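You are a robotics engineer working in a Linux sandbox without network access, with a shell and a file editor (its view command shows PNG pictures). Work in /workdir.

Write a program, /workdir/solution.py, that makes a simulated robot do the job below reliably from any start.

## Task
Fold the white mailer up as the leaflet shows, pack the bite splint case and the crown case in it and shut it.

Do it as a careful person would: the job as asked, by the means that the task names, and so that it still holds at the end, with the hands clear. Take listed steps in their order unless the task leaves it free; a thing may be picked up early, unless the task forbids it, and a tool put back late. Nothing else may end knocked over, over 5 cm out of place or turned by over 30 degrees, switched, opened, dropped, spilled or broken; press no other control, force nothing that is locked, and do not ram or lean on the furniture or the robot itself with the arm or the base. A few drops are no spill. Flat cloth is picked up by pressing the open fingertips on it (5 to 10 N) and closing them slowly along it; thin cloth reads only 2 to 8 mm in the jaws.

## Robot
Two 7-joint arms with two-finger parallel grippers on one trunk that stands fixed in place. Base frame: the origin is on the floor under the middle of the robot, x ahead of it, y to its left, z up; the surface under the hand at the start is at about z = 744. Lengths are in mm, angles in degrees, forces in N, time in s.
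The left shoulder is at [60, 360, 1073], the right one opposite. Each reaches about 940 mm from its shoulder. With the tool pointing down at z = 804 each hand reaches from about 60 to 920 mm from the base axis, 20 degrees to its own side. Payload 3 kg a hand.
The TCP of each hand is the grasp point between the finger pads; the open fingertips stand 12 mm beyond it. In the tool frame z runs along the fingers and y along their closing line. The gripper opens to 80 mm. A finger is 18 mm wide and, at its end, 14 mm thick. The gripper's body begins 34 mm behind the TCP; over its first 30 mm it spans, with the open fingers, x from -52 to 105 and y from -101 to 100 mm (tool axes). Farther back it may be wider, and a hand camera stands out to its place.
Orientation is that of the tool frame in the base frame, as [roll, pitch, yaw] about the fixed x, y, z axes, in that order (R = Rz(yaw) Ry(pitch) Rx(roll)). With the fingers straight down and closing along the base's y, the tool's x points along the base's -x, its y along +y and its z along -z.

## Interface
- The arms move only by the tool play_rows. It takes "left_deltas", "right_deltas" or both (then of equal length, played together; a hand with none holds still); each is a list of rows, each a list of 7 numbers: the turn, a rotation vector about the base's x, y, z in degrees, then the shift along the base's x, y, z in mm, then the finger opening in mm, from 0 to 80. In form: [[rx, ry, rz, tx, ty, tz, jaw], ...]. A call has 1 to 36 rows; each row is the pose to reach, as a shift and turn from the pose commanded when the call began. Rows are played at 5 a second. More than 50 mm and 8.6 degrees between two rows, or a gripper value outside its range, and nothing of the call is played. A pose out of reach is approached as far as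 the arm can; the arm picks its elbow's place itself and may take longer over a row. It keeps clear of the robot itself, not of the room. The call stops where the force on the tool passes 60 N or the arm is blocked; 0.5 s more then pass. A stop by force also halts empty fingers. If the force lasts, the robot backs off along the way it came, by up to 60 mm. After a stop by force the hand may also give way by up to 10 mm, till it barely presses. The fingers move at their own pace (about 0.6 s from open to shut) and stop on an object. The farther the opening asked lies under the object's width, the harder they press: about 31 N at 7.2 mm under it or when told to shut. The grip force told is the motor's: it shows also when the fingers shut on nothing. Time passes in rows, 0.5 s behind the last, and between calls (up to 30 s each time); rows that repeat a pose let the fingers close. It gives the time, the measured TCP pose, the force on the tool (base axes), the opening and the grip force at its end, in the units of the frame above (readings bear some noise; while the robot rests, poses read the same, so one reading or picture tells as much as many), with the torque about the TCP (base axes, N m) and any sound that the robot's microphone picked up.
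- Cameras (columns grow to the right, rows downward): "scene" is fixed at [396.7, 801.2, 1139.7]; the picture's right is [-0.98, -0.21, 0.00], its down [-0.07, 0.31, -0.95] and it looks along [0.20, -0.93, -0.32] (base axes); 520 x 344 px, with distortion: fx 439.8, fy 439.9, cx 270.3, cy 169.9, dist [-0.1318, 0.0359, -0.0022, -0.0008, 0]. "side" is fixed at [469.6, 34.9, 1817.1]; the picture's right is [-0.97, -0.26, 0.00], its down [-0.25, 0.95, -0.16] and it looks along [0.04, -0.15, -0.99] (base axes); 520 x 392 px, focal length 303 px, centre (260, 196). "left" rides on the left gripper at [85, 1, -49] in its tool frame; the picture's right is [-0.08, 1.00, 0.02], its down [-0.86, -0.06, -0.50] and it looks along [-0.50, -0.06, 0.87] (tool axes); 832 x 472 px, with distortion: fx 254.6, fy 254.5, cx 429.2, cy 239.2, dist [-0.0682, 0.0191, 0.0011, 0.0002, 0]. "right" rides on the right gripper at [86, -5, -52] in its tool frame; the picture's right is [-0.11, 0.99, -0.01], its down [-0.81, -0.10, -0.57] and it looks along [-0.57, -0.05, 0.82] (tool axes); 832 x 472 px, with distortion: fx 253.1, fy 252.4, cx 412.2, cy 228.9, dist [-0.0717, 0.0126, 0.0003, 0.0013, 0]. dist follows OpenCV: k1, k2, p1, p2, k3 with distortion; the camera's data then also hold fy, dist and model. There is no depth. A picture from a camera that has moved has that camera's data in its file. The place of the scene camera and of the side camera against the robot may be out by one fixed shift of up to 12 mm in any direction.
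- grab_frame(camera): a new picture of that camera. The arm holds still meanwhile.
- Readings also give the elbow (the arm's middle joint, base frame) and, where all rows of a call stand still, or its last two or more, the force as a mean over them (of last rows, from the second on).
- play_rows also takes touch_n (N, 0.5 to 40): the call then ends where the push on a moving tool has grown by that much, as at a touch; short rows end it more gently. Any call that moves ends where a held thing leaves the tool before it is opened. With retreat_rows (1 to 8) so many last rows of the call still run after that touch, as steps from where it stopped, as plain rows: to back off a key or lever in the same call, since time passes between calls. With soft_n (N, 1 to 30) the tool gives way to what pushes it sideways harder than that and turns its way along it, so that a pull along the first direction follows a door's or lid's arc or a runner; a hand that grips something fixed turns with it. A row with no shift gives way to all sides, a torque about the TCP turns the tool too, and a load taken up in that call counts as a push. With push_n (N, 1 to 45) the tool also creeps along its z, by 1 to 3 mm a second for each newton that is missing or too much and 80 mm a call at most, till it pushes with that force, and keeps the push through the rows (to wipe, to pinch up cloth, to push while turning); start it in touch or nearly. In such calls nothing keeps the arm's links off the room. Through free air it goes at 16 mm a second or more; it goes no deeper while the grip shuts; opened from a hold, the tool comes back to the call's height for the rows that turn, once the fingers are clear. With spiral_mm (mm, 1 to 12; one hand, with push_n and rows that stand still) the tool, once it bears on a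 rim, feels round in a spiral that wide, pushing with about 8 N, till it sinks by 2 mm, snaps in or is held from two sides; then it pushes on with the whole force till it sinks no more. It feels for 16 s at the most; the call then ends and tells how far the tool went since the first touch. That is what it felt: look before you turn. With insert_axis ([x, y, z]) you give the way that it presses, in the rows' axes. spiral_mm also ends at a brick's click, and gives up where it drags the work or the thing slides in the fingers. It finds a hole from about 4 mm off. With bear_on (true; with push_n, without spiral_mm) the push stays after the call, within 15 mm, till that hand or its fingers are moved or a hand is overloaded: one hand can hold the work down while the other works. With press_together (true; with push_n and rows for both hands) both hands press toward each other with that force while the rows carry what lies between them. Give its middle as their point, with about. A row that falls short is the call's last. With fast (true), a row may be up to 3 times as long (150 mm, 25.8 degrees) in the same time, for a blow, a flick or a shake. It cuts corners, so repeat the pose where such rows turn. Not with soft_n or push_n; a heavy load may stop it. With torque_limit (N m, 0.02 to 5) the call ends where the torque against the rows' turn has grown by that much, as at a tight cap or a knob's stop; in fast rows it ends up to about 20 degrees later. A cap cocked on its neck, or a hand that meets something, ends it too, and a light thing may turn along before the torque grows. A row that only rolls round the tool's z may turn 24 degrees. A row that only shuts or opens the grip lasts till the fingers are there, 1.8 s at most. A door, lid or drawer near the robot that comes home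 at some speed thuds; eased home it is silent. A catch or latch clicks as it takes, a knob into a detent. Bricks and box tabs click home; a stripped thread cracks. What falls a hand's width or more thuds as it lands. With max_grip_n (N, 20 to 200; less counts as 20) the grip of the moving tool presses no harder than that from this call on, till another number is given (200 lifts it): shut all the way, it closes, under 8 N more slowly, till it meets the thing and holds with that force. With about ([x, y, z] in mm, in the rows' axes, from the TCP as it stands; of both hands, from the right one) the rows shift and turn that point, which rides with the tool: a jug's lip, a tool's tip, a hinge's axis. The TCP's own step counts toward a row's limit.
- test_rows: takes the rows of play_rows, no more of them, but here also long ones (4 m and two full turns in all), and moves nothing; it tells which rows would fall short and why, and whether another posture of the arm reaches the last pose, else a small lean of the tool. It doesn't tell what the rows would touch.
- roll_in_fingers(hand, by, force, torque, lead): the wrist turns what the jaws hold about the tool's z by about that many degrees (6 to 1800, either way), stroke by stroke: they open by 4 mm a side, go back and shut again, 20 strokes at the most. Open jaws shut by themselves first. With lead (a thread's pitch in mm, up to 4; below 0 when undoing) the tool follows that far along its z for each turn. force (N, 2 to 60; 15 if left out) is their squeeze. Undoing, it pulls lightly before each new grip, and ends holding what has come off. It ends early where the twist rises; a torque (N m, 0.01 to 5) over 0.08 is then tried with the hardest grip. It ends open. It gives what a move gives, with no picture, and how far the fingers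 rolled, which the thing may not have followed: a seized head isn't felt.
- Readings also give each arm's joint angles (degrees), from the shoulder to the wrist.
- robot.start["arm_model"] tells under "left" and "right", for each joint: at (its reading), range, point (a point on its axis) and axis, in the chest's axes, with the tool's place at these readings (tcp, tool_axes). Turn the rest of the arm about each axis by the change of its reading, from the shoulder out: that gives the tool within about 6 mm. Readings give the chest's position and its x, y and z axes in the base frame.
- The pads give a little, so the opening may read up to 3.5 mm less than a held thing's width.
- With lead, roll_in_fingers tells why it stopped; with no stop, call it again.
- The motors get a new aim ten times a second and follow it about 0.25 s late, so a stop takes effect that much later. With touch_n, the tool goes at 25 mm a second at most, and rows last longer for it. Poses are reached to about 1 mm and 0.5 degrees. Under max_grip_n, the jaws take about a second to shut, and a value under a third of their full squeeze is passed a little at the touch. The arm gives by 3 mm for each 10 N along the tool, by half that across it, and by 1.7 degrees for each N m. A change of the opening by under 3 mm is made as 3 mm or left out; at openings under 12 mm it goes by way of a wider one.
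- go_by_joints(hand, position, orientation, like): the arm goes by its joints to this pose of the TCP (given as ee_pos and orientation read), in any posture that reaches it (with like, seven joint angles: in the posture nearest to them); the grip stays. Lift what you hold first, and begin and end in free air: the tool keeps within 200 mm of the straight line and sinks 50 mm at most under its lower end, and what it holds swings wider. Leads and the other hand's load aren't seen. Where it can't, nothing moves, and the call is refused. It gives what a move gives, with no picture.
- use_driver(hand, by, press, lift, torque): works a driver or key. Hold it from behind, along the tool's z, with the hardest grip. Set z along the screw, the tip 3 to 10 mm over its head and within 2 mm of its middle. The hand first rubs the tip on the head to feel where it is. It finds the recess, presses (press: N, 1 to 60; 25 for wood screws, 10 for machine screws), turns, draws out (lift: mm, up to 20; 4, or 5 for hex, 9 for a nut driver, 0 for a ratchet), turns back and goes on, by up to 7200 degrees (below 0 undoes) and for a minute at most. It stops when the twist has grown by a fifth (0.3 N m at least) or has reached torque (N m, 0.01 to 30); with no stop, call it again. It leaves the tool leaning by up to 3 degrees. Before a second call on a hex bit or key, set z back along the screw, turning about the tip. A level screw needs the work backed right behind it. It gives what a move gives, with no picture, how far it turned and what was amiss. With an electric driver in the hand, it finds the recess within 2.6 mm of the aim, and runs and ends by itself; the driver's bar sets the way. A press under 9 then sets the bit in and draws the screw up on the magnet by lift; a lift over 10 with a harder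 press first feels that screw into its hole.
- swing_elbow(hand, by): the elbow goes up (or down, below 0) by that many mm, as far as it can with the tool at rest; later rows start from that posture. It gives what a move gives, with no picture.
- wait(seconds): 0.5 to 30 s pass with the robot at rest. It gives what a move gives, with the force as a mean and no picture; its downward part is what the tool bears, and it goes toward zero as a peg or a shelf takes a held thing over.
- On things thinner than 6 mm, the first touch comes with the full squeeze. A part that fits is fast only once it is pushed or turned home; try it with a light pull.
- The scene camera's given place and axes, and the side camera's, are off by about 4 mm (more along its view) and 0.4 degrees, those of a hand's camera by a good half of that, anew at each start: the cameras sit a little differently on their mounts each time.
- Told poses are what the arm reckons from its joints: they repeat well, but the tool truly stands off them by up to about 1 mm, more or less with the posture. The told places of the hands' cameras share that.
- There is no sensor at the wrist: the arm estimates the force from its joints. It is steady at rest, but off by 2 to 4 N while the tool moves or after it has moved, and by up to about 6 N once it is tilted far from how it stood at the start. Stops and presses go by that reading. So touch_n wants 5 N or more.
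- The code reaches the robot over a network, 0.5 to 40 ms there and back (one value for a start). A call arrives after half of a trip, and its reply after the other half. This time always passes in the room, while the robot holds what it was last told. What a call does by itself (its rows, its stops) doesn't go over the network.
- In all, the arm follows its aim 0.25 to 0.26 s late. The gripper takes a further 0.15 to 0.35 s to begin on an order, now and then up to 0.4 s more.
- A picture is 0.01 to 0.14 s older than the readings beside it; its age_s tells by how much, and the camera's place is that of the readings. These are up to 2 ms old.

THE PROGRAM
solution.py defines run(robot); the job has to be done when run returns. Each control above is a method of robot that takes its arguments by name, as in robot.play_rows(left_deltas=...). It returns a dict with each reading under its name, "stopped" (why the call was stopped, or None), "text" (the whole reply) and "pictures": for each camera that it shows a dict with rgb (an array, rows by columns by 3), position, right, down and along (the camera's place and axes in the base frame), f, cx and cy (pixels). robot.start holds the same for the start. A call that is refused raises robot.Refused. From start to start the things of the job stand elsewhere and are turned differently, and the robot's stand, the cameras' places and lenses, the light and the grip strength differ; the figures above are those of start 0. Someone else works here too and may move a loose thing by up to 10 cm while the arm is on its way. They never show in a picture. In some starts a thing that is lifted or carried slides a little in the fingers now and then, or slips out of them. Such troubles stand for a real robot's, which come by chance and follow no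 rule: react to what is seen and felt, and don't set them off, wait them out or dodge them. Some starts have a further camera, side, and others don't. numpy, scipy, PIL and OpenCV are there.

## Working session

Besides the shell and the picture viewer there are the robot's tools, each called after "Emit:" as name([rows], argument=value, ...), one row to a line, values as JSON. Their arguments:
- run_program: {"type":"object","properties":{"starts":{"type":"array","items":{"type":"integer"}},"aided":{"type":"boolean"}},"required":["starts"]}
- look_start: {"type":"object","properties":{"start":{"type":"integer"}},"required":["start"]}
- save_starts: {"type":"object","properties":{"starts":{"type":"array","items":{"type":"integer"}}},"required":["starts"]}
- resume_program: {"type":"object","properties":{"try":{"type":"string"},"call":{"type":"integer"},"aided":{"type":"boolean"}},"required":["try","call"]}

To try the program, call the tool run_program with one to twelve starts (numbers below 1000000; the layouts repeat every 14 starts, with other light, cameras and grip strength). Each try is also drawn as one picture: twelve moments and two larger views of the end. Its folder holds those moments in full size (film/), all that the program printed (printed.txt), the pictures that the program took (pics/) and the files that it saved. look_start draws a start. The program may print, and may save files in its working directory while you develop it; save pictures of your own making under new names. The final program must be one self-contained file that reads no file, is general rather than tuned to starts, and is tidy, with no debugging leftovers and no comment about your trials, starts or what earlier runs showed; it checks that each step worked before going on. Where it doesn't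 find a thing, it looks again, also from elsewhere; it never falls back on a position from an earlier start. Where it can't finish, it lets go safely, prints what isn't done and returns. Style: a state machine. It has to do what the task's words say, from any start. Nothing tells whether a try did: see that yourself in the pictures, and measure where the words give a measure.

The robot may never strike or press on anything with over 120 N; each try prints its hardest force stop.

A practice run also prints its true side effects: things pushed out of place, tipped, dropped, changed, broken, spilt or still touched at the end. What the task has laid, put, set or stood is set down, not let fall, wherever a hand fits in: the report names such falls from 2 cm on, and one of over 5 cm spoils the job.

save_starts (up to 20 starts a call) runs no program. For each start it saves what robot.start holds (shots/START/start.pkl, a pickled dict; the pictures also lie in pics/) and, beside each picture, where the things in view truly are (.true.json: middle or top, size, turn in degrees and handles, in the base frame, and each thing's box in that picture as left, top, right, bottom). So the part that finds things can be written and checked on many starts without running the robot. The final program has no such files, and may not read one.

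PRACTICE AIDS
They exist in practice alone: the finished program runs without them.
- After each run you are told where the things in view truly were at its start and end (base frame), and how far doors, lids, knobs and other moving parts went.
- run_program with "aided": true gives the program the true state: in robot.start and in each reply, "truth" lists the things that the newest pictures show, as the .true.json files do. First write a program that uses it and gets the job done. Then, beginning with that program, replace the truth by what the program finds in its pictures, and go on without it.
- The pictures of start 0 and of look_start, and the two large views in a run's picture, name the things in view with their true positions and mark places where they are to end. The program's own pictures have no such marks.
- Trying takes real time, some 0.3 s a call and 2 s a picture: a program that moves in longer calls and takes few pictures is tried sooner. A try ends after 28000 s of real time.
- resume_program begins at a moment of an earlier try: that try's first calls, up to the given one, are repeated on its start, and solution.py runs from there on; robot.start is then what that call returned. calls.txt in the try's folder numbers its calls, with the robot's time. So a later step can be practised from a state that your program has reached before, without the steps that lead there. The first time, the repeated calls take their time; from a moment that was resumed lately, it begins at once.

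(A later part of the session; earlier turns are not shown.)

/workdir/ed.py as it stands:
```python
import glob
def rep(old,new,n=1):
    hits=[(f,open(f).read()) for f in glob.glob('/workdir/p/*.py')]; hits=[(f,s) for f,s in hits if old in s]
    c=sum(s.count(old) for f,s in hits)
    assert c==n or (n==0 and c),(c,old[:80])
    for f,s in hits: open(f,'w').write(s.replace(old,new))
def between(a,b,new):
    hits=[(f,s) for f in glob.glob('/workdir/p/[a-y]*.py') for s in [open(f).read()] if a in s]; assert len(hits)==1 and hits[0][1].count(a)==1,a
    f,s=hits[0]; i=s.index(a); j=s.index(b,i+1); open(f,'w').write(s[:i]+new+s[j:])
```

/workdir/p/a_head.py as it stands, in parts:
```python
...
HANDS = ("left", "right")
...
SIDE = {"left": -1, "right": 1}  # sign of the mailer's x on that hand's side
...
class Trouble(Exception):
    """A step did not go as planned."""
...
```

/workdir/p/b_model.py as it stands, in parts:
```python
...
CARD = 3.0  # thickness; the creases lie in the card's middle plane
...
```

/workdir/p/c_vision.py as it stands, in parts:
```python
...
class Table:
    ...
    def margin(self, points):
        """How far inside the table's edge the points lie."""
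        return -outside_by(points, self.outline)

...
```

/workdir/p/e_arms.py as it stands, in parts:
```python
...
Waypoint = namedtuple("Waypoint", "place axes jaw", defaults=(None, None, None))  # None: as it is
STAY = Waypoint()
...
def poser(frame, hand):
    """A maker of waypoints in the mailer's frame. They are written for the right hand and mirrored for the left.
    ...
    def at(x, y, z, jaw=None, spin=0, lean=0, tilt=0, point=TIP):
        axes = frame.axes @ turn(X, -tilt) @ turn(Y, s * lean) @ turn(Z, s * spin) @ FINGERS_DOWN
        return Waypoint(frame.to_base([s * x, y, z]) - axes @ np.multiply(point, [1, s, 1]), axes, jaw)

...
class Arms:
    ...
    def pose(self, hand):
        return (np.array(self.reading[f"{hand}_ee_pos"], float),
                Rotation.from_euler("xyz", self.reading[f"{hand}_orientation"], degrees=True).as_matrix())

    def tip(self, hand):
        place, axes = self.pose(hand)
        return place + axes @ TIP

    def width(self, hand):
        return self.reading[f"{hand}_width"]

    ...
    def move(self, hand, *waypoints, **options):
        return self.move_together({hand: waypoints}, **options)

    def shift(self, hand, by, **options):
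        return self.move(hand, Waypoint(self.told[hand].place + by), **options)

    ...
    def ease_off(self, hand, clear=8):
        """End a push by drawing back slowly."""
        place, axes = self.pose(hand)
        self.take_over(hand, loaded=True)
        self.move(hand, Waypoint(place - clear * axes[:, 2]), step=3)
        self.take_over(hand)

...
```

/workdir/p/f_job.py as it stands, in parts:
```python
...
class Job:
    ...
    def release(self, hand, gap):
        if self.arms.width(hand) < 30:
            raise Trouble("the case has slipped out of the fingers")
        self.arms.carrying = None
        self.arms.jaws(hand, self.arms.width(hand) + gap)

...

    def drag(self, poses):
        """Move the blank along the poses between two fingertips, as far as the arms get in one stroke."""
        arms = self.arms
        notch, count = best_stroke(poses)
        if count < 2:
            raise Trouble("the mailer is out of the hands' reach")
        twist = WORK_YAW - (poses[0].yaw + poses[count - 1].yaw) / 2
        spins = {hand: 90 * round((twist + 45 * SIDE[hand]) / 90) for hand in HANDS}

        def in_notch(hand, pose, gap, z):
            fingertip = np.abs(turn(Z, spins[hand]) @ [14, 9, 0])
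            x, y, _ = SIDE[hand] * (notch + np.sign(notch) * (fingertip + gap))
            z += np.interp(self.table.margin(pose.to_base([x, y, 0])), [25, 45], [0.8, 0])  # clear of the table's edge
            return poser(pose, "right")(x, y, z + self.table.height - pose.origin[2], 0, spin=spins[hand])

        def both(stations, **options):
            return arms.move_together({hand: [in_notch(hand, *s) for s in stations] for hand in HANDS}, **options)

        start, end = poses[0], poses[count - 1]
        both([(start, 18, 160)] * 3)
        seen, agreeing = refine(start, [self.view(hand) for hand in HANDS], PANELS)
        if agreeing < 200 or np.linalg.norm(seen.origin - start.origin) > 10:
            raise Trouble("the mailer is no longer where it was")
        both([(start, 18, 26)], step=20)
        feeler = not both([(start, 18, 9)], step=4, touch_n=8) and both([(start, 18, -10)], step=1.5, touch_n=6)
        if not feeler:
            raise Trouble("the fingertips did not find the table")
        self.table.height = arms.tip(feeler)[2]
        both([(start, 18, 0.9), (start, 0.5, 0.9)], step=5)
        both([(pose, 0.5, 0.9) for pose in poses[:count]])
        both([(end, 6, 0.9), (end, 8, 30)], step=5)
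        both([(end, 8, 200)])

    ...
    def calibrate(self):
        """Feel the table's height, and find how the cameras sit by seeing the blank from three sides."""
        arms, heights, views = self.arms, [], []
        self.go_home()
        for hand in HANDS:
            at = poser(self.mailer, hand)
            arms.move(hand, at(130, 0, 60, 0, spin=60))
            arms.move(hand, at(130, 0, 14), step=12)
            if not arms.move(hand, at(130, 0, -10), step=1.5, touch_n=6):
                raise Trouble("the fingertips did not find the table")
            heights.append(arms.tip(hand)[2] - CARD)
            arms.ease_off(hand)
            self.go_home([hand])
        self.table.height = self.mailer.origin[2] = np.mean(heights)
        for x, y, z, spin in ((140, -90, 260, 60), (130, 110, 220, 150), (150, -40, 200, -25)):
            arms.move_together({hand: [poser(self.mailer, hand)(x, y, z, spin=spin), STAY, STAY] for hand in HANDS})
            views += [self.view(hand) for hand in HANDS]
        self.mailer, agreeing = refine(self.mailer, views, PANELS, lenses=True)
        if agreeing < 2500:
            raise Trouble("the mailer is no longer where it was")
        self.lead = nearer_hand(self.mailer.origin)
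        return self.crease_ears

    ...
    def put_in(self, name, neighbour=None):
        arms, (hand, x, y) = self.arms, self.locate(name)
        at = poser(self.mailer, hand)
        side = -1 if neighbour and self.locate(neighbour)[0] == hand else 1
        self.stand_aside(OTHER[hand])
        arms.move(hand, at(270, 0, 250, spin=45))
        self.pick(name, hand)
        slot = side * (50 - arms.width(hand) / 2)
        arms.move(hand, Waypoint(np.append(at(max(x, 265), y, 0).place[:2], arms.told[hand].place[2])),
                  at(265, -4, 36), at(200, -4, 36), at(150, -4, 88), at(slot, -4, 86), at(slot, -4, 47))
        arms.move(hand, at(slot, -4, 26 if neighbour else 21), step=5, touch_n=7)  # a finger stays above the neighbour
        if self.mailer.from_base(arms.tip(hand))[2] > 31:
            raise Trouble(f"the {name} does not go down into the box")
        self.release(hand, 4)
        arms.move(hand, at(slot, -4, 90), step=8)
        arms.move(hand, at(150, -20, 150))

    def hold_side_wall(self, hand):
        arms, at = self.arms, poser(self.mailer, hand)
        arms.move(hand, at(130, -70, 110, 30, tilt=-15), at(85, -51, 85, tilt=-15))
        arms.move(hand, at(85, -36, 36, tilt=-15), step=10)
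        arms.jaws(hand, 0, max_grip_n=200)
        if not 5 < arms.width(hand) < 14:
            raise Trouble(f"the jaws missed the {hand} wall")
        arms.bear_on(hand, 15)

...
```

```bash
cd /workdir && ./ts 27 102 087_start110 | grep -v "overviews\|^case\|NOTE" | cut -c1-190
```

```text
28 drag:922 |l 168.2,84.3,159.9 F 2,-0,1 w0.0 |r -163.1,-88.7,160.1 F -0,-1,0 w0.0 |  @5.3,-3.5,-2.3 y-0.4
31 drag:926 |l 167.9,83.8,26.4 F -1,-0,1 w0.0 |r -162.9,-88.9,26.3 F 1,-0,0 w0.0 |  @5.3,-3.5,-2.3 y-0.4
32 drag:927 |l 167.9,83.7,8.8 F 1,-1,-1 w0.0 |r -162.9,-88.8,8.9 F 0,0,1 w0.0 |  @5.3,-3.5,-2.3 y-0.4
33 drag:927 |l 167.4,84.3,-3.5 F 3,-0,-2 w0.0 |r -162.6,-89.2,-1.8 F -1,-1,1 w0.0 |  @5.3,-3.5,-2.3 y-0.4
34 drag:931 |l 153.0,67.5,-0.9 F 4,2,-1 w0.0 |r -146.9,-73.0,-1.5 F -5,-7,0 w0.0 |  @0.9,-6.1,-2.3 y-1.4
35 drag:932 |l -63.6,-134.0,-0.4 F 5,-1,-1 w0.0 |r -369.2,-7.8,-1.1 F -3,-2,0 w0.0 |  @-219.1,-71.5,-2.3 y-48.4
36 drag:933 |l -54.7,-133.8,27.9 F -0,-0,-0 w0.0 |r -378.1,-7.1,29.2 F 1,-0,-4 w0.0 |  @-219.1,-71.5,-2.3 y-48.4
37 drag:934 |l -54.1,-133.8,197.5 F 1,1,-1 w0.0 |r -378.3,-7.0,198.5 F 1,0,-1 w0.0 |  @-219.1,-71.5,-2.3 y-48.4
== survey call 37 t74
== arrange call 43 t79
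plan 50 590,0,749 from 609,-59,749 0 @3.1,3.9,-0.5 y-0.2 {}
44 drag:922 |l -162.5,89.3,160.3 F 1,1,-0 w0.0 |r 167.3,-84.2,160.2 F -2,-1,-1 w0.0 |  @3.1,3.9,-0.5 y-0.2
47 drag:926 |l -162.3,89.2,26.2 F -2,-1,-0 w0.0 |r 167.6,-83.7,25.4 F 1,-0,0 w0.0 |  @3.1,3.9,-0.5 y-0.2
48 drag:927 |l -162.3,88.6,9.8 F -1,-1,0 w0.0 |r 167.5,-84.3,8.8 F 1,-1,1 w0.0 |  @3.1,3.9,-0.5 y-0.2
49 drag:927 |l -161.9,88.8,0.2 F -1,-1,-2 w0.0 |r 167.7,-83.8,-0.2 F 1,-1,0 w0.0 |  @3.1,3.9,-0.5 y-0.2
50 drag:931 |l -146.1,71.5,1.5 F 1,0,-0 w0.0 |r 150.1,-66.6,1.4 F 0,-1,-1 w0.0 |  @0.1,5.9,-0.5 y-0.2
51 drag:932 |l 52.9,205.2,1.2 F 1,-0,4 w0.0 |r -86.1,-91.6,1.1 F 2,-2,0 w0.0 |  @-20.7,76.0,-0.5 y-79.2
52 drag:933 |l 60.1,212.2,29.5 F -1,0,0 w0.0 |r -93.3,-99.1,30.1 F -1,-1,0 w0.0 |  @-15.7,80.0,-0.5 y-79.2
53 drag:934 |l 60.0,211.6,199.2 F -0,1,-1 w0.0 |r -94.3,-98.7,199.5 F 1,-1,1 w0.0 |  @-15.7,80.0,-0.5 y-79.2
== survey call 53 t110
== arrange call 59 t115
plan 50 590,0,749 from 588,17,749 -78 @-2.9,5.4,-0.3 y-0.8 {}
60 drag:922 |l -163.2,88.5,159.5 F 1,1,0 w0.0 |r 168.3,-84.6,160.1 F -0,1,-1 w0.0 |  @-2.9,5.4,-0.3 y-0.8
63 drag:926 |l -162.6,88.2,25.4 F -0,-2,2 w0.0 |r 168.1,-84.8,25.6 F 0,1,-2 w0.0 |  @-2.9,5.4,-0.3 y-0.8
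64 drag:927 |l -163.6,88.7,8.5 F -0,-1,3 w0.0 |r 167.9,-84.4,9.3 F -1,2,0 w0.0 |  @-2.9,5.4,-0.3 y-0.8
65 drag:927 |l -164.1,88.8,0.1 F 1,-1,1 w0.0 |r 168.0,-84.1,0.3 F 2,-0,-0 w0.0 |  @-2.9,5.4,-0.3 y-0.8
66 drag:931 |l -146.9,72.0,0.6 F -6,2,0 w0.0 |r 152.1,-67.5,1.0 F 7,-3,-2 w0.0 |  @1.6,2.4,-0.3 y0.2
67 drag:932 |l -110.7,97.8,1.2 F -2,0,1 w0.0 |r 151.1,-97.6,1.4 F 2,1,-1 w0.0 |  @8.8,-2.2,-0.3 y-5.8
68 drag:933 |l -115.8,106.5,30.3 F 0,-2,-1 w0.0 |r 157.1,-107.0,30.3 F 1,1,-1 w0.0 |  @8.8,-2.2,-0.3 y-5.8
69 drag:934 |l -115.9,106.6,199.7 F -0,1,0 w0.0 |r 157.0,-106.7,200.4 F 1,0,-3 w0.0 |  @8.8,-2.2,-0.3 y-5.8
== survey call 69 t141
== arrange call 75 t146
plan 50 590,0,749 from 584,3,749 -84 @-4.6,4.7,-0.6 y-0.3 {}
76 drag:922 |l -162.1,88.7,160.0 F -0,0,-1 w0.0 |r 167.8,-84.0,159.6 F -1,-0,1 w0.0 |  @-4.6,4.7,-0.6 y-0.3
79 drag:926 |l -162.0,89.2,26.3 F 1,-1,0 w0.0 |r 168.5,-83.9,26.1 F -1,1,0 w0.0 |  @-4.6,4.7,-0.6 y-0.3
80 drag:927 |l -162.2,89.1,9.2 F 0,0,-1 w0.0 |r 167.9,-83.8,9.0 F 3,1,-1 w0.0 |  @-4.6,4.7,-0.6 y-0.3
81 drag:927 |l -162.5,88.9,-1.9 F 0,-0,-1 w0.0 |r 167.5,-84.0,-0.1 F 0,2,1 w0.0 |  @-4.6,4.7,-0.6 y-0.3
82 drag:931 |l -144.6,71.4,1.6 F 0,0,-1 w0.0 |r 151.2,-66.4,0.2 F 2,-1,-1 w0.0 |  @-3.6,4.5,-0.6 y-0.3
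83 drag:932 |l -133.1,93.2,1.0 F -1,-1,-1 w0.0 |r 146.1,-76.8,1.0 F 2,1,-1 w0.0 |  @-3.5,5.5,-0.6 y-1.3
84 drag:933 |l -139.8,101.2,30.5 F -1,1,-1 w0.0 |r 153.2,-85.5,30.0 F 2,0,-2 w0.0 |  @-3.5,5.5,-0.6 y-1.3
85 drag:934 |l -140.2,101.2,199.5 F -0,-0,-2 w0.0 |r 153.3,-85.4,199.9 F 1,0,-1 w0.0 |  @-3.5,5.5,-0.6 y-1.3
== survey call 85 t172
== arrange call 91 t177
plan 50 590,0,749 from 585,3,749 -84 @-3.7,4.5,-0.5 y-0.8 {}
92 drag:922 |l -162.9,89.1,160.4 F -0,0,0 w0.0 |r 169.1,-84.4,160.3 F 2,1,-0 w0.0 |  @-3.7,4.5,-0.5 y-0.8
95 drag:926 |l -162.1,89.1,26.6 F -2,0,1 w0.0 |r 168.8,-84.5,26.7 F 1,2,-0 w0.0 |  @-3.7,4.5,-0.5 y-0.8
96 drag:927 |l -162.8,88.6,9.9 F -2,-1,0 w0.0 |r 168.3,-84.1,9.3 F 2,0,2 w0.0 |  @-3.7,4.5,-0.5 y-0.8
97 drag:927 |l -163.0,88.4,-1.6 F 0,1,0 w0.0 |r 168.8,-83.8,-0.0 F 1,-0,-0 w0.0 |  @-3.7,4.5,-0.5 y-0.8
98 drag:931 |l -145.2,71.9,1.4 F 0,1,-0 w0.0 |r 150.0,-66.5,1.0 F 1,0,0 w0.0 |  @-1.8,3.3,-0.5 y-0.8
99 drag:932 |l -134.1,91.7,1.1 F -0,0,2 w0.0 |r 146.4,-76.9,0.5 F 1,1,-1 w0.0 |  @-2.6,5.4,-0.5 y-1.8
100 drag:933 |l -140.6,100.0,30.3 F -1,-0,-1 w0.0 |r 152.7,-85.3,30.0 F 1,1,-4 w0.0 |  @-3.5,6.5,-0.5 y-1.8
101 drag:934 |l -140.4,98.8,199.1 F 1,-1,-1 w0.0 |r 153.2,-85.9,200.2 F 1,1,-2 w0.0 |  @-3.5,6.5,-0.5 y-1.8
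== survey call 101 t204
```

```bash
cd /workdir && for d in runs/08[3-7]_*; do echo -n "$(basename $d):$(grep -c '== arrange' $d/log.txt 2>/dev/null) "; done; ls runs/087_start110/film runs/087_start110/pics | head -30 | tr '\n' ' '
```

```text
083_start63:0 084_start100: 084_start101: 084_start102: 084_start103: 084_start104: 084_start105: 084_start106: 084_start107: 084_start108: 084_start109: 085_start100:3 085_start106:4 086_start106: 087_start100:3 087_start106:4 087_start110:10 087_start111:4 087_start112:2 087_start113:4 087_start66:3 087_start69:4 runs/087_start110/film: 00_0s.png 01_41s.png 02_99s.png 03_135s.png 04_202s.png 05_302s.png 06_423s.png 07_587s.png 08_817s.png 09_962s.png 10_1124s.png 11_1295s.png  runs/087_start110/pics: 000_left.json 000_left.png 000_right.json 000_right.png 000_scene.json 000_scene.png 000_side.json 000_side.png 002_left.json 002_left.png 003_right.json 003_right.png 006_left.json 006_left.png 007_right.json 
```

```bash
cd /workdir && cp -r p old/p_087 && cat > /tmp/e.py <<'E'
from ed import *
rep('''    def drag(self, poses):
''','''    def feel(self, hand):
        """Lower the closed fingertips till they touch; gives their height as this arm reckons it."""
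        arms = self.arms
        for height, step, force in ((12, 4, 8), (-10, 1.5, 6)):
            if arms.shift(hand, (self.table.height + height - arms.tip(hand)[2]) * Z, step=step, touch_n=force):
                level = arms.tip(hand)[2]
                arms.ease_off(hand)
                return level
        raise Trouble("the fingertips did not find the table")

    def drag(self, poses):
''')
rep('''        spins = {hand: 90 * round((twist + 45 * SIDE[hand]) / 90) for hand in HANDS}
''','''        spins = {hand: 90 * round((twist + 45 * SIDE[hand]) / 90) for hand in HANDS}
        levels = dict.fromkeys(HANDS, self.table.height)
''')
rep('''[25, 45], [0.8, 0])  # clear of the table's edge
            return poser(pose, "right")(x, y, z + self.table.height - pose.origin[2], 0, spin=spins[hand])
''','''[25, 45], [0.6, 0])  # clear of the table's edge
            return poser(pose, "right")(x, y, z + levels[hand] - pose.origin[2], 0, spin=spins[hand])
''')
rep('''        feeler = not both([(start, 18, 9)], step=4, touch_n=8) and both([(start, 18, -10)], step=1.5, touch_n=6)
        if not feeler:
            raise Trouble("the fingertips did not find the table")
        self.table.height = arms.tip(feeler)[2]
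        both([(start, 18, 0.9), (start, 0.5, 0.9)], step=5)
''','''        for hand in HANDS:
            if self.table.margin(arms.tip(hand)) > 30:
                levels[hand] = self.feel(hand)
            else:  # this notch may hang over the table's edge
                arms.shift(hand, (start.origin - arms.tip(hand)) * [0.7, 0.7, 0])
                levels[hand] = self.feel(hand) - CARD
                arms.move(hand, in_notch(hand, start, 18, 12), step=20)
        if np.ptp(list(levels.values())) > 5:
            raise Trouble("a fingertip came down on something")
        self.table.height = np.mean(list(levels.values()))
        both([(start, 18, 0.9), (start, 0.5, 0.9)], step=5)
''')
rep('''            arms.move(hand, at(130, 0, 14), step=12)
            if not arms.move(hand, at(130, 0, -10), step=1.5, touch_n=6):
                raise Trouble("the fingertips did not find the table")
            heights.append(arms.tip(hand)[2] - CARD)
            arms.ease_off(hand)
''','''            arms.move(hand, at(130, 0, 26), step=12)
            heights.append(self.feel(hand) - CARD)
''')
rep('''        self.release(hand, 4)
        arms.move(hand, at(slot, -4, 90), step=8)
''','''        self.release(hand, 4)
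        slot -= 4 * side  # only the finger that is away from the wall has room to open farther
        arms.move(hand, Waypoint(np.append(arms.told[hand].place[:2], at(0, 0, 27).place[2])),
                  at(slot, -4, 27, min(80, arms.width(hand) + 9)), *[STAY] * 4, at(slot, -4, 90), step=9)
''')
rep('''at(85, -51, 85, tilt=-15))
        arms.move(hand, at(85, -36, 36, tilt=-15), step=10)
''','''at(85, -44, 85, tilt=-15))
        if arms.move(hand, at(85, -36, 36, tilt=-15), step=5, touch_n=20):
            raise Trouble("the fingers came down on the box")
''')
E
python /tmp/e.py && ./mk && grep -n "def margin" -A8 p/*.py | head -30; sed -n '/^class Table/,/def note_obstacles/p' p/c_vision.py
```

```text
p/c_vision.py:275:    def margin(self, points):
p/c_vision.py-276-        """How far inside the table's edge the points lie."""
p/c_vision.py-277-        return -outside_by(points, self.outline)
p/c_vision.py-278-
p/c_vision.py-279-    def room(self, points):
p/c_vision.py-280-        """How far the points lie from the nearest obstacle."""
p/c_vision.py-281-        index = np.moveaxis((points - self.cells[0, 0])[..., :2] / self.CELL, -1, 0)
p/c_vision.py-282-        return ndimage.map_coordinates(self.distances, index, order=1, mode="nearest")
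p/c_vision.py-283-
class Table:
    """The table's outline and height, and what stands on it besides the things of the job."""

    CELL = 8

    def __init__(self, views, mailer):
        self.height = mailer.origin[2]
        self.cells = grid(np.arange(280, 1120, self.CELL), np.arange(-800, 801, self.CELL), self.height)
        seen = np.array([view.wood_at(self.cells) for view in views])
        self.bare = np.sign((seen > 0.5).sum(axis=0) - 1.1 * (seen < 0.5).sum(axis=0))
        self.bare[outside_by(self.cells, mailer.to_base(BLANK)) < 10] = 0
        self.outline = max((self.rectangle(yaw) for yaw in range(-35, 36)), key=lambda fit: fit[0])[1]
        self.distances = None

    def rectangle(self, yaw):
        """The rectangle so turned that holds the most wood and the least else; its far side is out of reach."""
        within = self.cells[..., 0] < 950
        x, y, _ = (self.cells[within] @ turn(Z, yaw)).T
        xs, ys = np.arange(0, 1400, 4), np.arange(-1200, 1200, 4)
        beyond = np.histogram2d(x, y, (xs, ys), weights=self.bare[within])[0][::-1].cumsum(axis=0)[::-1].cumsum(axis=1)
        gain = beyond - np.minimum.accumulate(beyond, axis=1) + 0.01 * xs[:-1, None]
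        near, left = np.unravel_index(gain.argmax(), gain.shape)
        right = left - beyond[near, left::-1].argmin()
        return gain.max(), np.array(list(product((xs[near], xs[-1]), ys[[left + 1, right + 1]], (0,)))) @ turn(Z, -yaw)

    def note_obstacles(self, cases):
```

```bash
cd /workdir && cat > /tmp/e.py <<'E'
from ed import *
rep('''        slot -= 4 * side  # only the finger that is away from the wall has room to open farther
        arms.move(hand, Waypoint(np.append(arms.told[hand].place[:2], at(0, 0, 27).place[2])),
                  at(slot, -4, 27, min(80, arms.width(hand) + 9)), *[STAY] * 4, at(slot, -4, 90), step=9)
''','''        off_wall = slot - 4 * side  # here the jaws have room to open so far that a tilted case drops too
        arms.move(hand, at(slot, -4, 27, arms.width(hand) + 9), at(off_wall, -4, 27), *[STAY] * 4,
                  at(off_wall, -4, 90), step=9)
''')
E
python /tmp/e.py && ./mk
```

```text
(no output)
```

Emit:
run_program(starts=[110,111,69,114,115,116], aided=true)

```text
start 110: the program ran to its end; ended at 1130 s after 511 calls; force stops 1, the hardest at 65 N; side effects: none; picture: runs/088_start110/film.png
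truly, at the start (base frame, mm): white mailer middle [710.0, 158.0, 750.0], turned 48.0 degrees; bite splint case middle [662.0, 477.0, 759.0], turned -131.0 degrees; white mailer inside top [707.0, 160.0, 752.0], turned 48.0 degrees; crown case middle [837.0, -48.0, 758.0], turned 72.0 degrees; white mailer tuck flap middle [520.0, 331.0, 750.0], turned to -0.0 degrees (shut 90.0, open 0.0); white mailer lid middle [581.0, 275.0, 750.0], turned to -0.0 degrees (shut 90.0, open 0.0); white mailer left lid wing middle [513.0, 201.0, 750.0], turned to 0.0 degrees (shut 90.0, open 0.0); white mailer right lid wing middle [648.0, 350.0, 750.0], turned to 0.0 degrees (shut 90.0, open 0.0); white mailer back wall middle [645.0, 217.0, 750.0], turned to -0.0 degrees (shut 90.0, open 0.0); white mailer left back ear middle [572.0, 135.0, 750.0], turned to 0.0 degrees (shut 90.0, open 0.0); white mailer right back ear middle [720.0, 297.0, 750.0], turned to 0.0 degrees (shut 90.0, open 0.0); white mailer left outer wall middle [629.0, 69.0, 750.0], turned to -0.0 degrees (shut 90.0, open 0.0); white mailer left wall top middle [606.0, 43.0, 750.0], turned to 0.0 degrees (shut 90.0, open 0.0)
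truly, at the end (base frame, mm): white mailer middle [574.0, -1.0, 750.0], turned -89.0 degrees; bite splint case middle [573.0, 39.0, 762.0], turned -180.0 degrees; white mailer inside top [578.0, -1.0, 752.0], turned -89.0 degrees; crown case middle [572.0, -25.0, 761.0], turned 91.0 degrees; white mailer right wall top middle [576.0, -86.0, 813.0], turned to 87.3 degrees (shut 90.0, open 0.0); white mailer left wall top middle [573.0, 84.0, 813.0], turned to 89.0 degrees (shut 90.0, open 0.0); white mailer right front ear middle [544.0, -87.0, 781.0], turned to 90.0 degrees (shut 90.0, open 0.0); white mailer left front ear middle [541.0, 83.0, 781.0], turned to 89.5 degrees (shut 90.0, open 0.0); white mailer right outer wall middle [576.0, -90.0, 782.0], turned to 89.6 degrees (shut 90.0, open 0.0); white mailer left outer wall middle [573.0, 88.0, 782.0], turned to 89.6 degrees (shut 90.0, open 0.0); white mailer right lid wing middle [577.0, -75.0, 788.0], turned to 96.9 degrees (shut 90.0, open 0.0); white mailer left lid wing middle [574.0, 74.0, 788.0], turned to 96.1 degrees (shut 90.0, open 0.0); white mailer right inner wall middle [576.0, -82.0, 783.0], turned to 92.0 degrees (shut 90.0, open 0.0); white mailer left inner wall middle [573.0, 80.0, 782.0], turned to 90.3 degrees (shut 90.0, open 0.0); white mailer right back ear middle [607.0, -85.0, 780.0], turned to 90.0 degrees (shut 90.0, open 0.0); white mailer left back ear middle [604.0, 85.0, 780.0], turned to 89.5 degrees (shut 90.0, open 0.0)
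truly, parts that move: white mailer tuck flap turns from 90 (shut) to 0 (open) degrees: -0 at the start, -0.5 to 113.1 on the way, 88.1 at the end; white mailer lid turns from 90 (shut) to 0 (open) degrees: -0 at the start, -3.4 to 91.5 on the way, 91.5 at the end; white mailer left lid wing turns from 90 (shut) to 0 (open) degrees: 0 at the start, 0 to 161.8 on the way, 96.1 at the end; white mailer right lid wing turns from 90 (shut) to 0 (open) degrees: 0 at the start, -0.6 to 163 on the way, 96.9 at the end; white mailer back wall turns from 90 (shut) to 0 (open) degrees: -0 at the start, -0 to 91.2 on the way, 90.9 at the end; white mailer left back ear turns from 90 (shut) to 0 (open) degrees: 0 at the start, 0 to 158.4 on the way, 89.5 at the end; white mailer right back ear turns from 90 (shut) to 0 (open) degrees: 0 at the start, 0 to 160.9 on the way, 90 at the end; white mailer left outer wall turns from 90 (shut) to 0 (open) degrees: -0 at the start, -1.3 to 90.4 on the way, 89.6 at the end

start 111: the program ran to its end; ended at 921 s after 495 calls; force stops 0; side effects: splint case on the floor; splint case was dropped, not set down; picture: runs/088_start111/film.png
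truly, at the start (base frame, mm): white mailer middle [667.0, -262.0, 736.0], turned 132.0 degrees; bite splint case middle [699.0, 62.0, 745.0], turned 54.0 degrees; white mailer inside top [664.0, -265.0, 738.0], turned 132.0 degrees; crown case middle [642.0, -532.0, 743.0], turned -54.0 degrees; white mailer right inner wall middle [541.0, -121.0, 736.0], turned to 0.0 degrees (shut 90.0, open 0.0); white mailer right wall top middle [563.0, -147.0, 736.0], turned to 0.0 degrees (shut 90.0, open 0.0); white mailer right front ear middle [658.0, -122.0, 736.0], turned to -0.0 degrees (shut 90.0, open 0.0); white mailer right outer wall middle [587.0, -173.0, 736.0], turned to -0.0 degrees (shut 90.0, open 0.0); white mailer right back ear middle [529.0, -238.0, 736.0], turned to 0.0 degrees (shut 90.0, open 0.0); white mailer front wall middle [732.0, -203.0, 736.0], turned to 0.0 degrees (shut 90.0, open 0.0); white mailer right lid wing middle [470.0, -304.0, 736.0], turned to 0.0 degrees (shut 90.0, open 0.0); white mailer back wall middle [602.0, -321.0, 736.0], turned to -0.0 degrees (shut 90.0, open 0.0)
truly, at the end (base frame, mm): white mailer middle [559.0, -58.0, 736.0], turned -90.0 degrees; bite splint case middle [409.0, 1038.0, 5.0], turned 96.0 degrees; white mailer inside top [563.0, -58.0, 738.0], turned -90.0 degrees; crown case middle [642.0, -532.0, 743.0], turned -54.0 degrees; white mailer tuck flap middle [620.0, -58.0, 937.0], turned to -0.0 degrees (shut 90.0, open 0.0); white mailer right lid wing middle [617.0, -158.0, 855.0], turned to -0.1 degrees (shut 90.0, open 0.0); white mailer lid middle [618.0, -58.0, 854.0], turned to -1.0 degrees (shut 90.0, open 0.0); white mailer right wall top middle [558.0, -143.0, 799.0], turned to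 88.8 degrees (shut 90.0, open 0.0); white mailer left lid wing middle [618.0, 42.0, 855.0], turned to 0.2 degrees (shut 90.0, open 0.0); white mailer right front ear middle [527.0, -143.0, 767.0], turned to 89.5 degrees (shut 90.0, open 0.0); white mailer front wall middle [502.0, -57.0, 767.0], turned to 89.5 degrees (shut 90.0, open 0.0); white mailer left wall top middle [559.0, 28.0, 799.0], turned to 89.9 degrees (shut 90.0, open 0.0); white mailer right inner wall middle [558.0, -139.0, 768.0], turned to 90.6 degrees (shut 90.0, open 0.0); white mailer right outer wall middle [558.0, -146.0, 768.0], turned to 89.6 degrees (shut 90.0, open 0.0); white mailer left front ear middle [528.0, 28.0, 767.0], turned to 89.5 degrees (shut 90.0, open 0.0); white mailer right back ear middle [590.0, -143.0, 767.0], turned to 89.5 degrees (shut 90.0, open 0.0)
truly, parts that move: white mailer right inner wall turns from 90 (shut) to 0 (open) degrees: 0 at the start, 0 to 137.4 on the way, 90.6 at the end; white mailer right wall top turns from 90 (shut) to 0 (open) degrees: 0 at the start, 0 to 90 on the way, 88.8 at the end; white mailer right front ear turns from 90 (shut) to 0 (open) degrees: -0 at the start, -0 to 156.9 on the way, 89.5 at the end; white mailer right outer wall turns from 90 (shut) to 0 (open) degrees: -0 at the start, -0 to 90.5 on the way, 89.6 at the end; white mailer right back ear turns from 90 (shut) to 0 (open) degrees: 0 at the start, 0 to 158.4 on the way, 89.5 at the end; white mailer front wall turns from 90 (shut) to 0 (open) degrees: 0 at the start, 0 to 92.4 on the way, 89.5 at the end; white mailer right lid wing turns from 90 (shut) to 0 (open) degrees: 0 at the start, -0.1 to 0.2 on the way, -0.1 at the end; white mailer back wall turns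 from 90 (shut) to 0 (open) degrees: -0 at the start, -0.2 to 89.2 on the way, 89.2 at the end

start 69: the program ran to its end; ended at 1160 s after 544 calls; force stops 0; side effects: none; picture: runs/088_start69/film.png
truly, at the start (base frame, mm): white mailer middle [667.0, -262.0, 736.0], turned 132.0 degrees; bite splint case middle [699.0, 62.0, 745.0], turned 54.0 degrees; white mailer inside top [664.0, -265.0, 738.0], turned 132.0 degrees; crown case middle [642.0, -532.0, 743.0], turned -54.0 degrees; white mailer tuck flap middle [476.0, -434.0, 736.0], turned to -0.0 degrees (shut 90.0, open 0.0); white mailer lid middle [538.0, -379.0, 736.0], turned to -0.0 degrees (shut 90.0, open 0.0); white mailer right lid wing middle [470.0, -304.0, 736.0], turned to 0.0 degrees (shut 90.0, open 0.0); white mailer right front ear middle [658.0, -122.0, 736.0], turned to -0.0 degrees (shut 90.0, open 0.0); white mailer left lid wing middle [604.0, -453.0, 736.0], turned to 0.0 degrees (shut 90.0, open 0.0); white mailer back wall middle [602.0, -321.0, 736.0], turned to -0.0 degrees (shut 90.0, open 0.0); white mailer right back ear middle [529.0, -238.0, 736.0], turned to 0.0 degrees (shut 90.0, open 0.0); white mailer right inner wall middle [541.0, -121.0, 736.0], turned to 0.0 degrees (shut 90.0, open 0.0); white mailer right wall top middle [563.0, -147.0, 736.0], turned to 0.0 degrees (shut 90.0, open 0.0); white mailer right outer wall middle [587.0, -173.0, 736.0], turned to -0.0 degrees (shut 90.0, open 0.0); white mailer left back ear middle [676.0, -402.0, 736.0], turned to 0.0 degrees (shut 90.0, open 0.0); white mailer front wall middle [732.0, -203.0, 736.0], turned to 0.0 degrees (shut 90.0, open 0.0)
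truly, at the end (base frame, mm): white mailer middle [560.0, -59.0, 736.0], turned -90.0 degrees; crown case middle [558.0, -84.0, 746.0], turned 0.0 degrees; white mailer left wall top middle [560.0, 27.0, 799.0], turned to 87.8 degrees (shut 90.0, open 0.0); white mailer right wall top middle [560.0, -144.0, 799.0], turned to 90.9 degrees (shut 90.0, open 0.0); white mailer left front ear middle [528.0, 27.0, 767.0], turned to 89.5 degrees (shut 90.0, open 0.0); white mailer right front ear middle [528.0, -144.0, 767.0], turned to 89.9 degrees (shut 90.0, open 0.0); white mailer left outer wall middle [560.0, 30.0, 768.0], turned to 89.6 degrees (shut 90.0, open 0.0); white mailer right outer wall middle [560.0, -147.0, 768.0], turned to 89.6 degrees (shut 90.0, open 0.0); white mailer left lid wing middle [561.0, 16.0, 774.0], turned to 96.0 degrees (shut 90.0, open 0.0); white mailer right lid wing middle [561.0, -134.0, 774.0], turned to 94.9 degrees (shut 90.0, open 0.0); white mailer left inner wall middle [560.0, 23.0, 769.0], turned to 91.6 degrees (shut 90.0, open 0.0); white mailer right inner wall middle [560.0, -140.0, 768.0], turned to 88.4 degrees (shut 90.0, open 0.0); white mailer left back ear middle [591.0, 27.0, 766.0], turned to 89.5 degrees (shut 90.0, open 0.0); white mailer right back ear middle [591.0, -143.0, 766.0], turned to 89.9 degrees (shut 90.0, open 0.0); white mailer lid middle [561.0, -59.0, 797.0], turned to 91.5 degrees (shut 90.0, open 0.0); white mailer front wall middle [503.0, -59.0, 767.0], turned to 89.5 degrees (shut 90.0, open 0.0)
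truly, parts that move: white mailer tuck flap turns from 90 (shut) to 0 (open) degrees: -0 at the start, -0.1 to 113.1 on the way, 88.1 at the end; white mailer lid turns from 90 (shut) to 0 (open) degrees: -0 at the start, -2.3 to 91.5 on the way, 91.5 at the end; white mailer right lid wing turns from 90 (shut) to 0 (open) degrees: 0 at the start, -0.9 to 159.8 on the way, 94.9 at the end; white mailer right front ear turns from 90 (shut) to 0 (open) degrees: -0 at the start, -0 to 158.4 on the way, 89.9 at the end; white mailer left lid wing turns from 90 (shut) to 0 (open) degrees: 0 at the start, 0 to 161.6 on the way, 96 at the end; white mailer back wall turns from 90 (shut) to 0 (open) degrees: -0 at the start, -0 to 91.2 on the way, 90.9 at the end; white mailer right back ear turns from 90 (shut) to 0 (open) degrees: 0 at the start, 0 to 158.4 on the way, 89.9 at the end; white mailer right inner wall turns from 90 (shut) to 0 (open) degrees: 0 at the start, 0 to 137.8 on the way, 88.4 at the end

start 114: the program ran to its end; ended at 1078 s after 490 calls; force stops 0; side effects: none; picture: runs/088_start114/film.png
truly, at the start (base frame, mm): white mailer middle [590.0, -103.0, 739.0], turned -119.0 degrees; bite splint case middle [600.0, -359.0, 747.0], turned 145.0 degrees; white mailer inside top [594.0, -105.0, 740.0], turned -119.0 degrees; crown case middle [640.0, 294.0, 746.0], turned 180.0 degrees; white mailer left inner wall middle [683.0, 62.0, 739.0], turned to 0.0 degrees (shut 90.0, open 0.0); white mailer left wall top middle [666.0, 32.0, 739.0], turned to 0.0 degrees (shut 90.0, open 0.0); white mailer left outer wall middle [649.0, 2.0, 739.0], turned to -0.0 degrees (shut 90.0, open 0.0); white mailer left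 front ear middle [569.0, 35.0, 739.0], turned to -0.0 degrees (shut 90.0, open 0.0); white mailer right inner wall middle [497.0, -268.0, 739.0], turned to 0.0 degrees (shut 90.0, open 0.0); white mailer right wall top middle [514.0, -238.0, 739.0], turned to 0.0 degrees (shut 90.0, open 0.0); white mailer left back ear middle [720.0, -50.0, 739.0], turned to 0.0 degrees (shut 90.0, open 0.0); white mailer right back ear middle [611.0, -241.0, 739.0], turned to 0.0 degrees (shut 90.0, open 0.0); white mailer right outer wall middle [531.0, -207.0, 739.0], turned to -0.0 degrees (shut 90.0, open 0.0); white mailer right lid wing middle [693.0, -276.0, 739.0], turned to 0.0 degrees (shut 90.0, open 0.0); white mailer front wall middle [514.0, -60.0, 739.0], turned to 0.0 degrees (shut 90.0, open 0.0); white mailer right front ear middle [461.0, -156.0, 739.0], turned to -0.0 degrees (shut 90.0, open 0.0)
truly, at the end (base frame, mm): white mailer middle [565.0, -5.0, 739.0], turned -91.0 degrees; bite splint case middle [563.0, -42.0, 750.0], turned 180.0 degrees; white mailer inside top [569.0, -6.0, 740.0], turned -91.0 degrees; crown case middle [564.0, 19.0, 749.0], turned -180.0 degrees; white mailer left wall top middle [566.0, 80.0, 802.0], turned to 90.3 degrees (shut 90.0, open 0.0); white mailer right wall top middle [564.0, -91.0, 802.0], turned to 91.7 degrees (shut 90.0, open 0.0); white mailer left front ear middle [534.0, 80.0, 769.0], turned to 89.5 degrees (shut 90.0, open 0.0); white mailer right front ear middle [533.0, -90.0, 769.0], turned to 89.5 degrees (shut 90.0, open 0.0); white mailer left outer wall middle [566.0, 83.0, 770.0], turned to 89.6 degrees (shut 90.0, open 0.0); white mailer left lid wing middle [567.0, 69.0, 777.0], turned to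 95.8 degrees (shut 90.0, open 0.0); white mailer right outer wall middle [564.0, -94.0, 770.0], turned to 89.6 degrees (shut 90.0, open 0.0); white mailer right lid wing middle [566.0, -81.0, 776.0], turned to 94.1 degrees (shut 90.0, open 0.0); white mailer left inner wall middle [566.0, 76.0, 771.0], turned to 89.1 degrees (shut 90.0, open 0.0); white mailer right inner wall middle [564.0, -87.0, 770.0], turned to 87.7 degrees (shut 90.0, open 0.0); white mailer left back ear middle [597.0, 79.0, 769.0], turned to 89.5 degrees (shut 90.0, open 0.0); white mailer right back ear middle [595.0, -91.0, 769.0], turned to 89.5 degrees (shut 90.0, open 0.0)
truly, parts that move: white mailer left inner wall turns from 90 (shut) to 0 (open) degrees: 0 at the start, 0 to 138.8 on the way, 89.1 at the end; white mailer left wall top turns from 90 (shut) to 0 (open) degrees: 0 at the start, -0.4 to 91.7 on the way, 90.3 at the end; white mailer left outer wall turns from 90 (shut) to 0 (open) degrees: -0 at the start, -2.2 to 90.5 on the way, 89.6 at the end; white mailer left front ear turns from 90 (shut) to 0 (open) degrees: -0 at the start, -0 to 159.3 on the way, 89.5 at the end; white mailer right inner wall turns from 90 (shut) to 0 (open) degrees: 0 at the start, 0 to 132.2 on the way, 87.7 at the end; white mailer right wall top turns from 90 (shut) to 0 (open) degrees: 0 at the start, 0 to 92.8 on the way, 91.7 at the end; white mailer left back ear turns from 90 (shut) to 0 (open) degrees: 0 at the start, 0 to 160.8 on the way, 89.5 at the end; white mailer right back ear turns from 90 (shut) to 0 (open) degrees: 0 at the start, 0 to 157.7 on the way, 89.5 at the end

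start 115: the program ran to its end; ended at 1072 s after 488 calls; force stops 0; side effects: none; picture: runs/088_start115/film.png
truly, at the start (base frame, mm): white mailer middle [579.0, 277.0, 737.0], turned -147.0 degrees; bite splint case middle [619.0, 537.0, 745.0], turned -104.0 degrees; white mailer inside top [581.0, 274.0, 738.0], turned -147.0 degrees; crown case middle [827.0, -56.0, 744.0], turned -171.0 degrees; white mailer tuck flap middle [718.0, 61.0, 737.0], turned to -0.0 degrees (shut 90.0, open 0.0); white mailer right lid wing middle [589.0, 76.0, 737.0], turned to 0.0 degrees (shut 90.0, open 0.0); white mailer lid middle [673.0, 130.0, 737.0], turned to -0.0 degrees (shut 90.0, open 0.0); white mailer right front ear middle [439.0, 291.0, 737.0], turned to -0.0 degrees (shut 90.0, open 0.0); white mailer front wall middle [531.0, 351.0, 737.0], turned to 0.0 degrees (shut 90.0, open 0.0); white mailer right back ear middle [533.0, 145.0, 737.0], turned to 0.0 degrees (shut 90.0, open 0.0); white mailer right outer wall middle [478.0, 212.0, 737.0], turned to -0.0 degrees (shut 90.0, open 0.0); white mailer right wall top middle [448.0, 193.0, 737.0], turned to -0.0 degrees (shut 90.0, open 0.0); white mailer back wall middle [626.0, 203.0, 737.0], turned to -0.0 degrees (shut 90.0, open 0.0); white mailer left lid wing middle [757.0, 184.0, 737.0], turned to 0.0 degrees (shut 90.0, open 0.0); white mailer left front ear middle [624.0, 409.0, 737.0], turned to -0.0 degrees (shut 90.0, open 0.0); white mailer right inner wall middle [419.0, 175.0, 737.0], turned to -0.0 degrees (shut 90.0, open 0.0)
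truly, at the end (base frame, mm): white mailer middle [565.0, 25.0, 737.0], turned -89.0 degrees; bite splint case middle [562.0, 58.0, 748.0], turned -178.0 degrees; white mailer inside top [569.0, 25.0, 738.0], turned -89.0 degrees; crown case middle [563.0, -1.0, 747.0], turned -179.0 degrees; white mailer left wall top middle [564.0, 110.0, 800.0], turned to 87.2 degrees (shut 90.0, open 0.0); white mailer right wall top middle [567.0, -60.0, 800.0], turned to 90.6 degrees (shut 90.0, open 0.0); white mailer left front ear middle [532.0, 110.0, 767.0], turned to 89.5 degrees (shut 90.0, open 0.0); white mailer right front ear middle [535.0, -60.0, 767.0], turned to 89.7 degrees (shut 90.0, open 0.0); white mailer left outer wall middle [564.0, 114.0, 768.0], turned to 89.6 degrees (shut 90.0, open 0.0); white mailer left lid wing middle [565.0, 100.0, 774.0], turned to 95.0 degrees (shut 90.0, open 0.0); white mailer right lid wing middle [568.0, -51.0, 774.0], turned to 91.1 degrees (shut 90.0, open 0.0); white mailer right outer wall middle [567.0, -63.0, 768.0], turned to 89.6 degrees (shut 90.0, open 0.0); white mailer left inner wall middle [564.0, 107.0, 769.0], turned to 92.2 degrees (shut 90.0, open 0.0); white mailer right inner wall middle [566.0, -56.0, 769.0], turned to 88.7 degrees (shut 90.0, open 0.0); white mailer left back ear middle [595.0, 111.0, 766.0], turned to 89.5 degrees (shut 90.0, open 0.0); white mailer right back ear middle [598.0, -59.0, 766.0], turned to 89.8 degrees (shut 90.0, open 0.0)
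truly, parts that move: white mailer tuck flap turns from 90 (shut) to 0 (open) degrees: -0 at the start, -0 to 111.7 on the way, 88.1 at the end; white mailer right lid wing turns from 90 (shut) to 0 (open) degrees: 0 at the start, 0 to 159.9 on the way, 91.1 at the end; white mailer lid turns from 90 (shut) to 0 (open) degrees: -0 at the start, -2.6 to 91.5 on the way, 91.5 at the end; white mailer right front ear turns from 90 (shut) to 0 (open) degrees: -0 at the start, -0 to 158.1 on the way, 89.7 at the end; white mailer front wall turns from 90 (shut) to 0 (open) degrees: 0 at the start, 0 to 91.2 on the way, 89.4 at the end; white mailer right back ear turns from 90 (shut) to 0 (open) degrees: 0 at the start, 0 to 157.6 on the way, 89.8 at the end; white mailer right outer wall turns from 90 (shut) to 0 (open) degrees: -0 at the start, -0.3 to 90.5 on the way, 89.6 at the end; white mailer right wall top turns from 90 (shut) to 0 (open) degrees: -0 at the start, -0.4 to 91.7 on the way, 90.6 at the end

start 116: the program ran to its end; ended at 1106 s after 503 calls; force stops 1, the hardest at 60 N; side effects: none; picture: runs/088_start116/film.png
truly, at the start (base frame, mm): white mailer middle [570.0, -102.0, 732.0], turned -109.0 degrees; bite splint case middle [614.0, 276.0, 741.0], turned 77.0 degrees; white mailer inside top [573.0, -103.0, 734.0], turned -109.0 degrees; crown case middle [672.0, -383.0, 740.0], turned 116.0 degrees; white mailer right inner wall middle [507.0, -280.0, 732.0], turned to 0.0 degrees (shut 90.0, open 0.0); white mailer right wall top middle [518.0, -248.0, 732.0], turned to 0.0 degrees (shut 90.0, open 0.0); white mailer right back ear middle [615.0, -234.0, 732.0], turned to 0.0 degrees (shut 90.0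, open 0.0); white mailer right outer wall middle [530.0, -215.0, 732.0], turned to -0.0 degrees (shut 90.0, open 0.0); white mailer left front ear middle [524.0, 30.0, 732.0], turned to -0.0 degrees (shut 90.0, open 0.0); white mailer left inner wall middle [632.0, 76.0, 732.0], turned to 0.0 degrees (shut 90.0, open 0.0); white mailer right lid wing middle [701.0, -255.0, 732.0], turned to 0.0 degrees (shut 90.0, open 0.0); white mailer left wall top middle [621.0, 44.0, 732.0], turned to 0.0 degrees (shut 90.0, open 0.0); white mailer left outer wall middle [609.0, 11.0, 732.0], turned to -0.0 degrees (shut 90.0, open 0.0); white mailer right front ear middle [451.0, -177.0, 732.0], turned to -0.0 degrees (shut 90.0, open 0.0); white mailer back wall middle [653.0, -131.0, 732.0], turned to -0.0 degrees (shut 90.0, open 0.0); white mailer front wall middle [487.0, -73.0, 732.0], turned to 0.0 degrees (shut 90.0, open 0.0)
truly, at the end (base frame, mm): white mailer middle [563.0, 34.0, 732.0], turned -87.0 degrees; bite splint case middle [561.0, 67.0, 744.0], turned 3.0 degrees; crown case middle [560.0, 10.0, 743.0], turned 93.0 degrees; white mailer left wall top middle [558.0, 119.0, 796.0], turned to 88.5 degrees (shut 90.0, open 0.0); white mailer right wall top middle [567.0, -51.0, 795.0], turned to 91.5 degrees (shut 90.0, open 0.0); white mailer left front ear middle [526.0, 118.0, 763.0], turned to 89.5 degrees (shut 90.0, open 0.0); white mailer right front ear middle [536.0, -52.0, 763.0], turned to 89.5 degrees (shut 90.0, open 0.0); white mailer left outer wall middle [558.0, 123.0, 764.0], turned to 89.6 degrees (shut 90.0, open 0.0); white mailer left lid wing middle [560.0, 109.0, 770.0], turned to 94.9 degrees (shut 90.0, open 0.0); white mailer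 right outer wall middle [568.0, -54.0, 764.0], turned to 89.6 degrees (shut 90.0, open 0.0); white mailer right lid wing middle [568.0, -41.0, 770.0], turned to 94.5 degrees (shut 90.0, open 0.0); white mailer left inner wall middle [558.0, 116.0, 765.0], turned to 90.8 degrees (shut 90.0, open 0.0); white mailer right inner wall middle [567.0, -47.0, 764.0], turned to 87.9 degrees (shut 90.0, open 0.0); white mailer left back ear middle [589.0, 121.0, 762.0], turned to 89.5 degrees (shut 90.0, open 0.0); white mailer right back ear middle [598.0, -49.0, 762.0], turned to 89.5 degrees (shut 90.0, open 0.0); white mailer lid middle [563.0, 34.0, 793.0], turned to 91.5 degrees (shut 90.0, open 0.0)
truly, parts that move: white mailer right inner wall turns from 90 (shut) to 0 (open) degrees: 0 at the start, 0 to 138 on the way, 87.9 at the end; white mailer right wall top turns from 90 (shut) to 0 (open) degrees: 0 at the start, -0.4 to 92.6 on the way, 91.5 at the end; white mailer right back ear turns from 90 (shut) to 0 (open) degrees: 0 at the start, 0 to 157.9 on the way, 89.5 at the end; white mailer right outer wall turns from 90 (shut) to 0 (open) degrees: -0 at the start, -1.9 to 90.5 on the way, 89.6 at the end; white mailer left front ear turns from 90 (shut) to 0 (open) degrees: -0 at the start, -0 to 158.3 on the way, 89.5 at the end; white mailer left inner wall turns from 90 (shut) to 0 (open) degrees: 0 at the start, 0 to 137.2 on the way, 90.8 at the end; white mailer right lid wing turns from 90 (shut) to 0 (open) degrees: 0 at the start, -1 to 161 on the way, 94.5 at the end; white mailer left wall top turns from 90 (shut) to 0 (open) degrees: 0 at the start, 0 to 90.2 on the way, 88.5 at the end
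```

```bash
cd /workdir && for d in runs/088_*; do echo "$(basename $d): arrange $(grep -c '== arrange' $d/log.txt)"; grep -v "^  \|^==" $d/log.txt | cut -c1-150; grep "passed its" $d/log.txt | cut -c1-130; done
```

```text
088_start110: arrange 4
Done: the mailer is folded, holds both cases and is shut.
END t1130 Lw=96 Rw=97 Rt=87 Ri=92 bite  -40,0,14 y-1 crown 24,-2,13 y-0
  NOTE 265 press_tabs_home:1243 stopped in row 1 (left hand): the force on the tool passed its limit at 65 N (the readings are fro
088_start111: arrange 4
pack: the bite splint case is not to be seen
pack: the bite splint case is not to be seen
pack: the bite splint case is not to be seen
pack: the bite splint case is not to be seen
pack: the bite splint case is not to be seen
Not done: the step 'pack' and all that follows it. The mailer is not packed and shut.
END t920  bite  -1095,-154,-730 y6 crown 474,85,8 y36
088_start114: arrange 3
Done: the mailer is folded, holds both cases and is shut.
END t1078 Lw=96 Rw=94 Rt=92 Ri=88 bite  36,-2,12 y0 crown -25,-2,11 y0
088_start115: arrange 3
Done: the mailer is folded, holds both cases and is shut.
END t1072 Lw=95 Rw=91 Lt=87 Li=92 bite  -33,-3,12 y1 crown 26,-3,11 y0
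088_start116: arrange 3
Done: the mailer is folded, holds both cases and is shut.
END t1106 Lw=95 Rw=94 Ri=88 bite  -33,1,13 y-0 crown 24,-4,12 y-0
  NOTE 298 press_tabs_home:1243 stopped in row 1 (right hand): the force on the tool passed its limit at 60 N (the readings are fr
088_start69: arrange 4
crease ears: stopped in row 1 (left hand): the arm was blocked (hand on something outside); the commanded pose is now the measured one
Done: the mailer is folded, holds both cases and is shut.
END t1160 Lw=96 Rw=95 Lt=88 Li=92 Ri=88 bite  -35,-2,13 y0 crown 26,-1,11 y0
```

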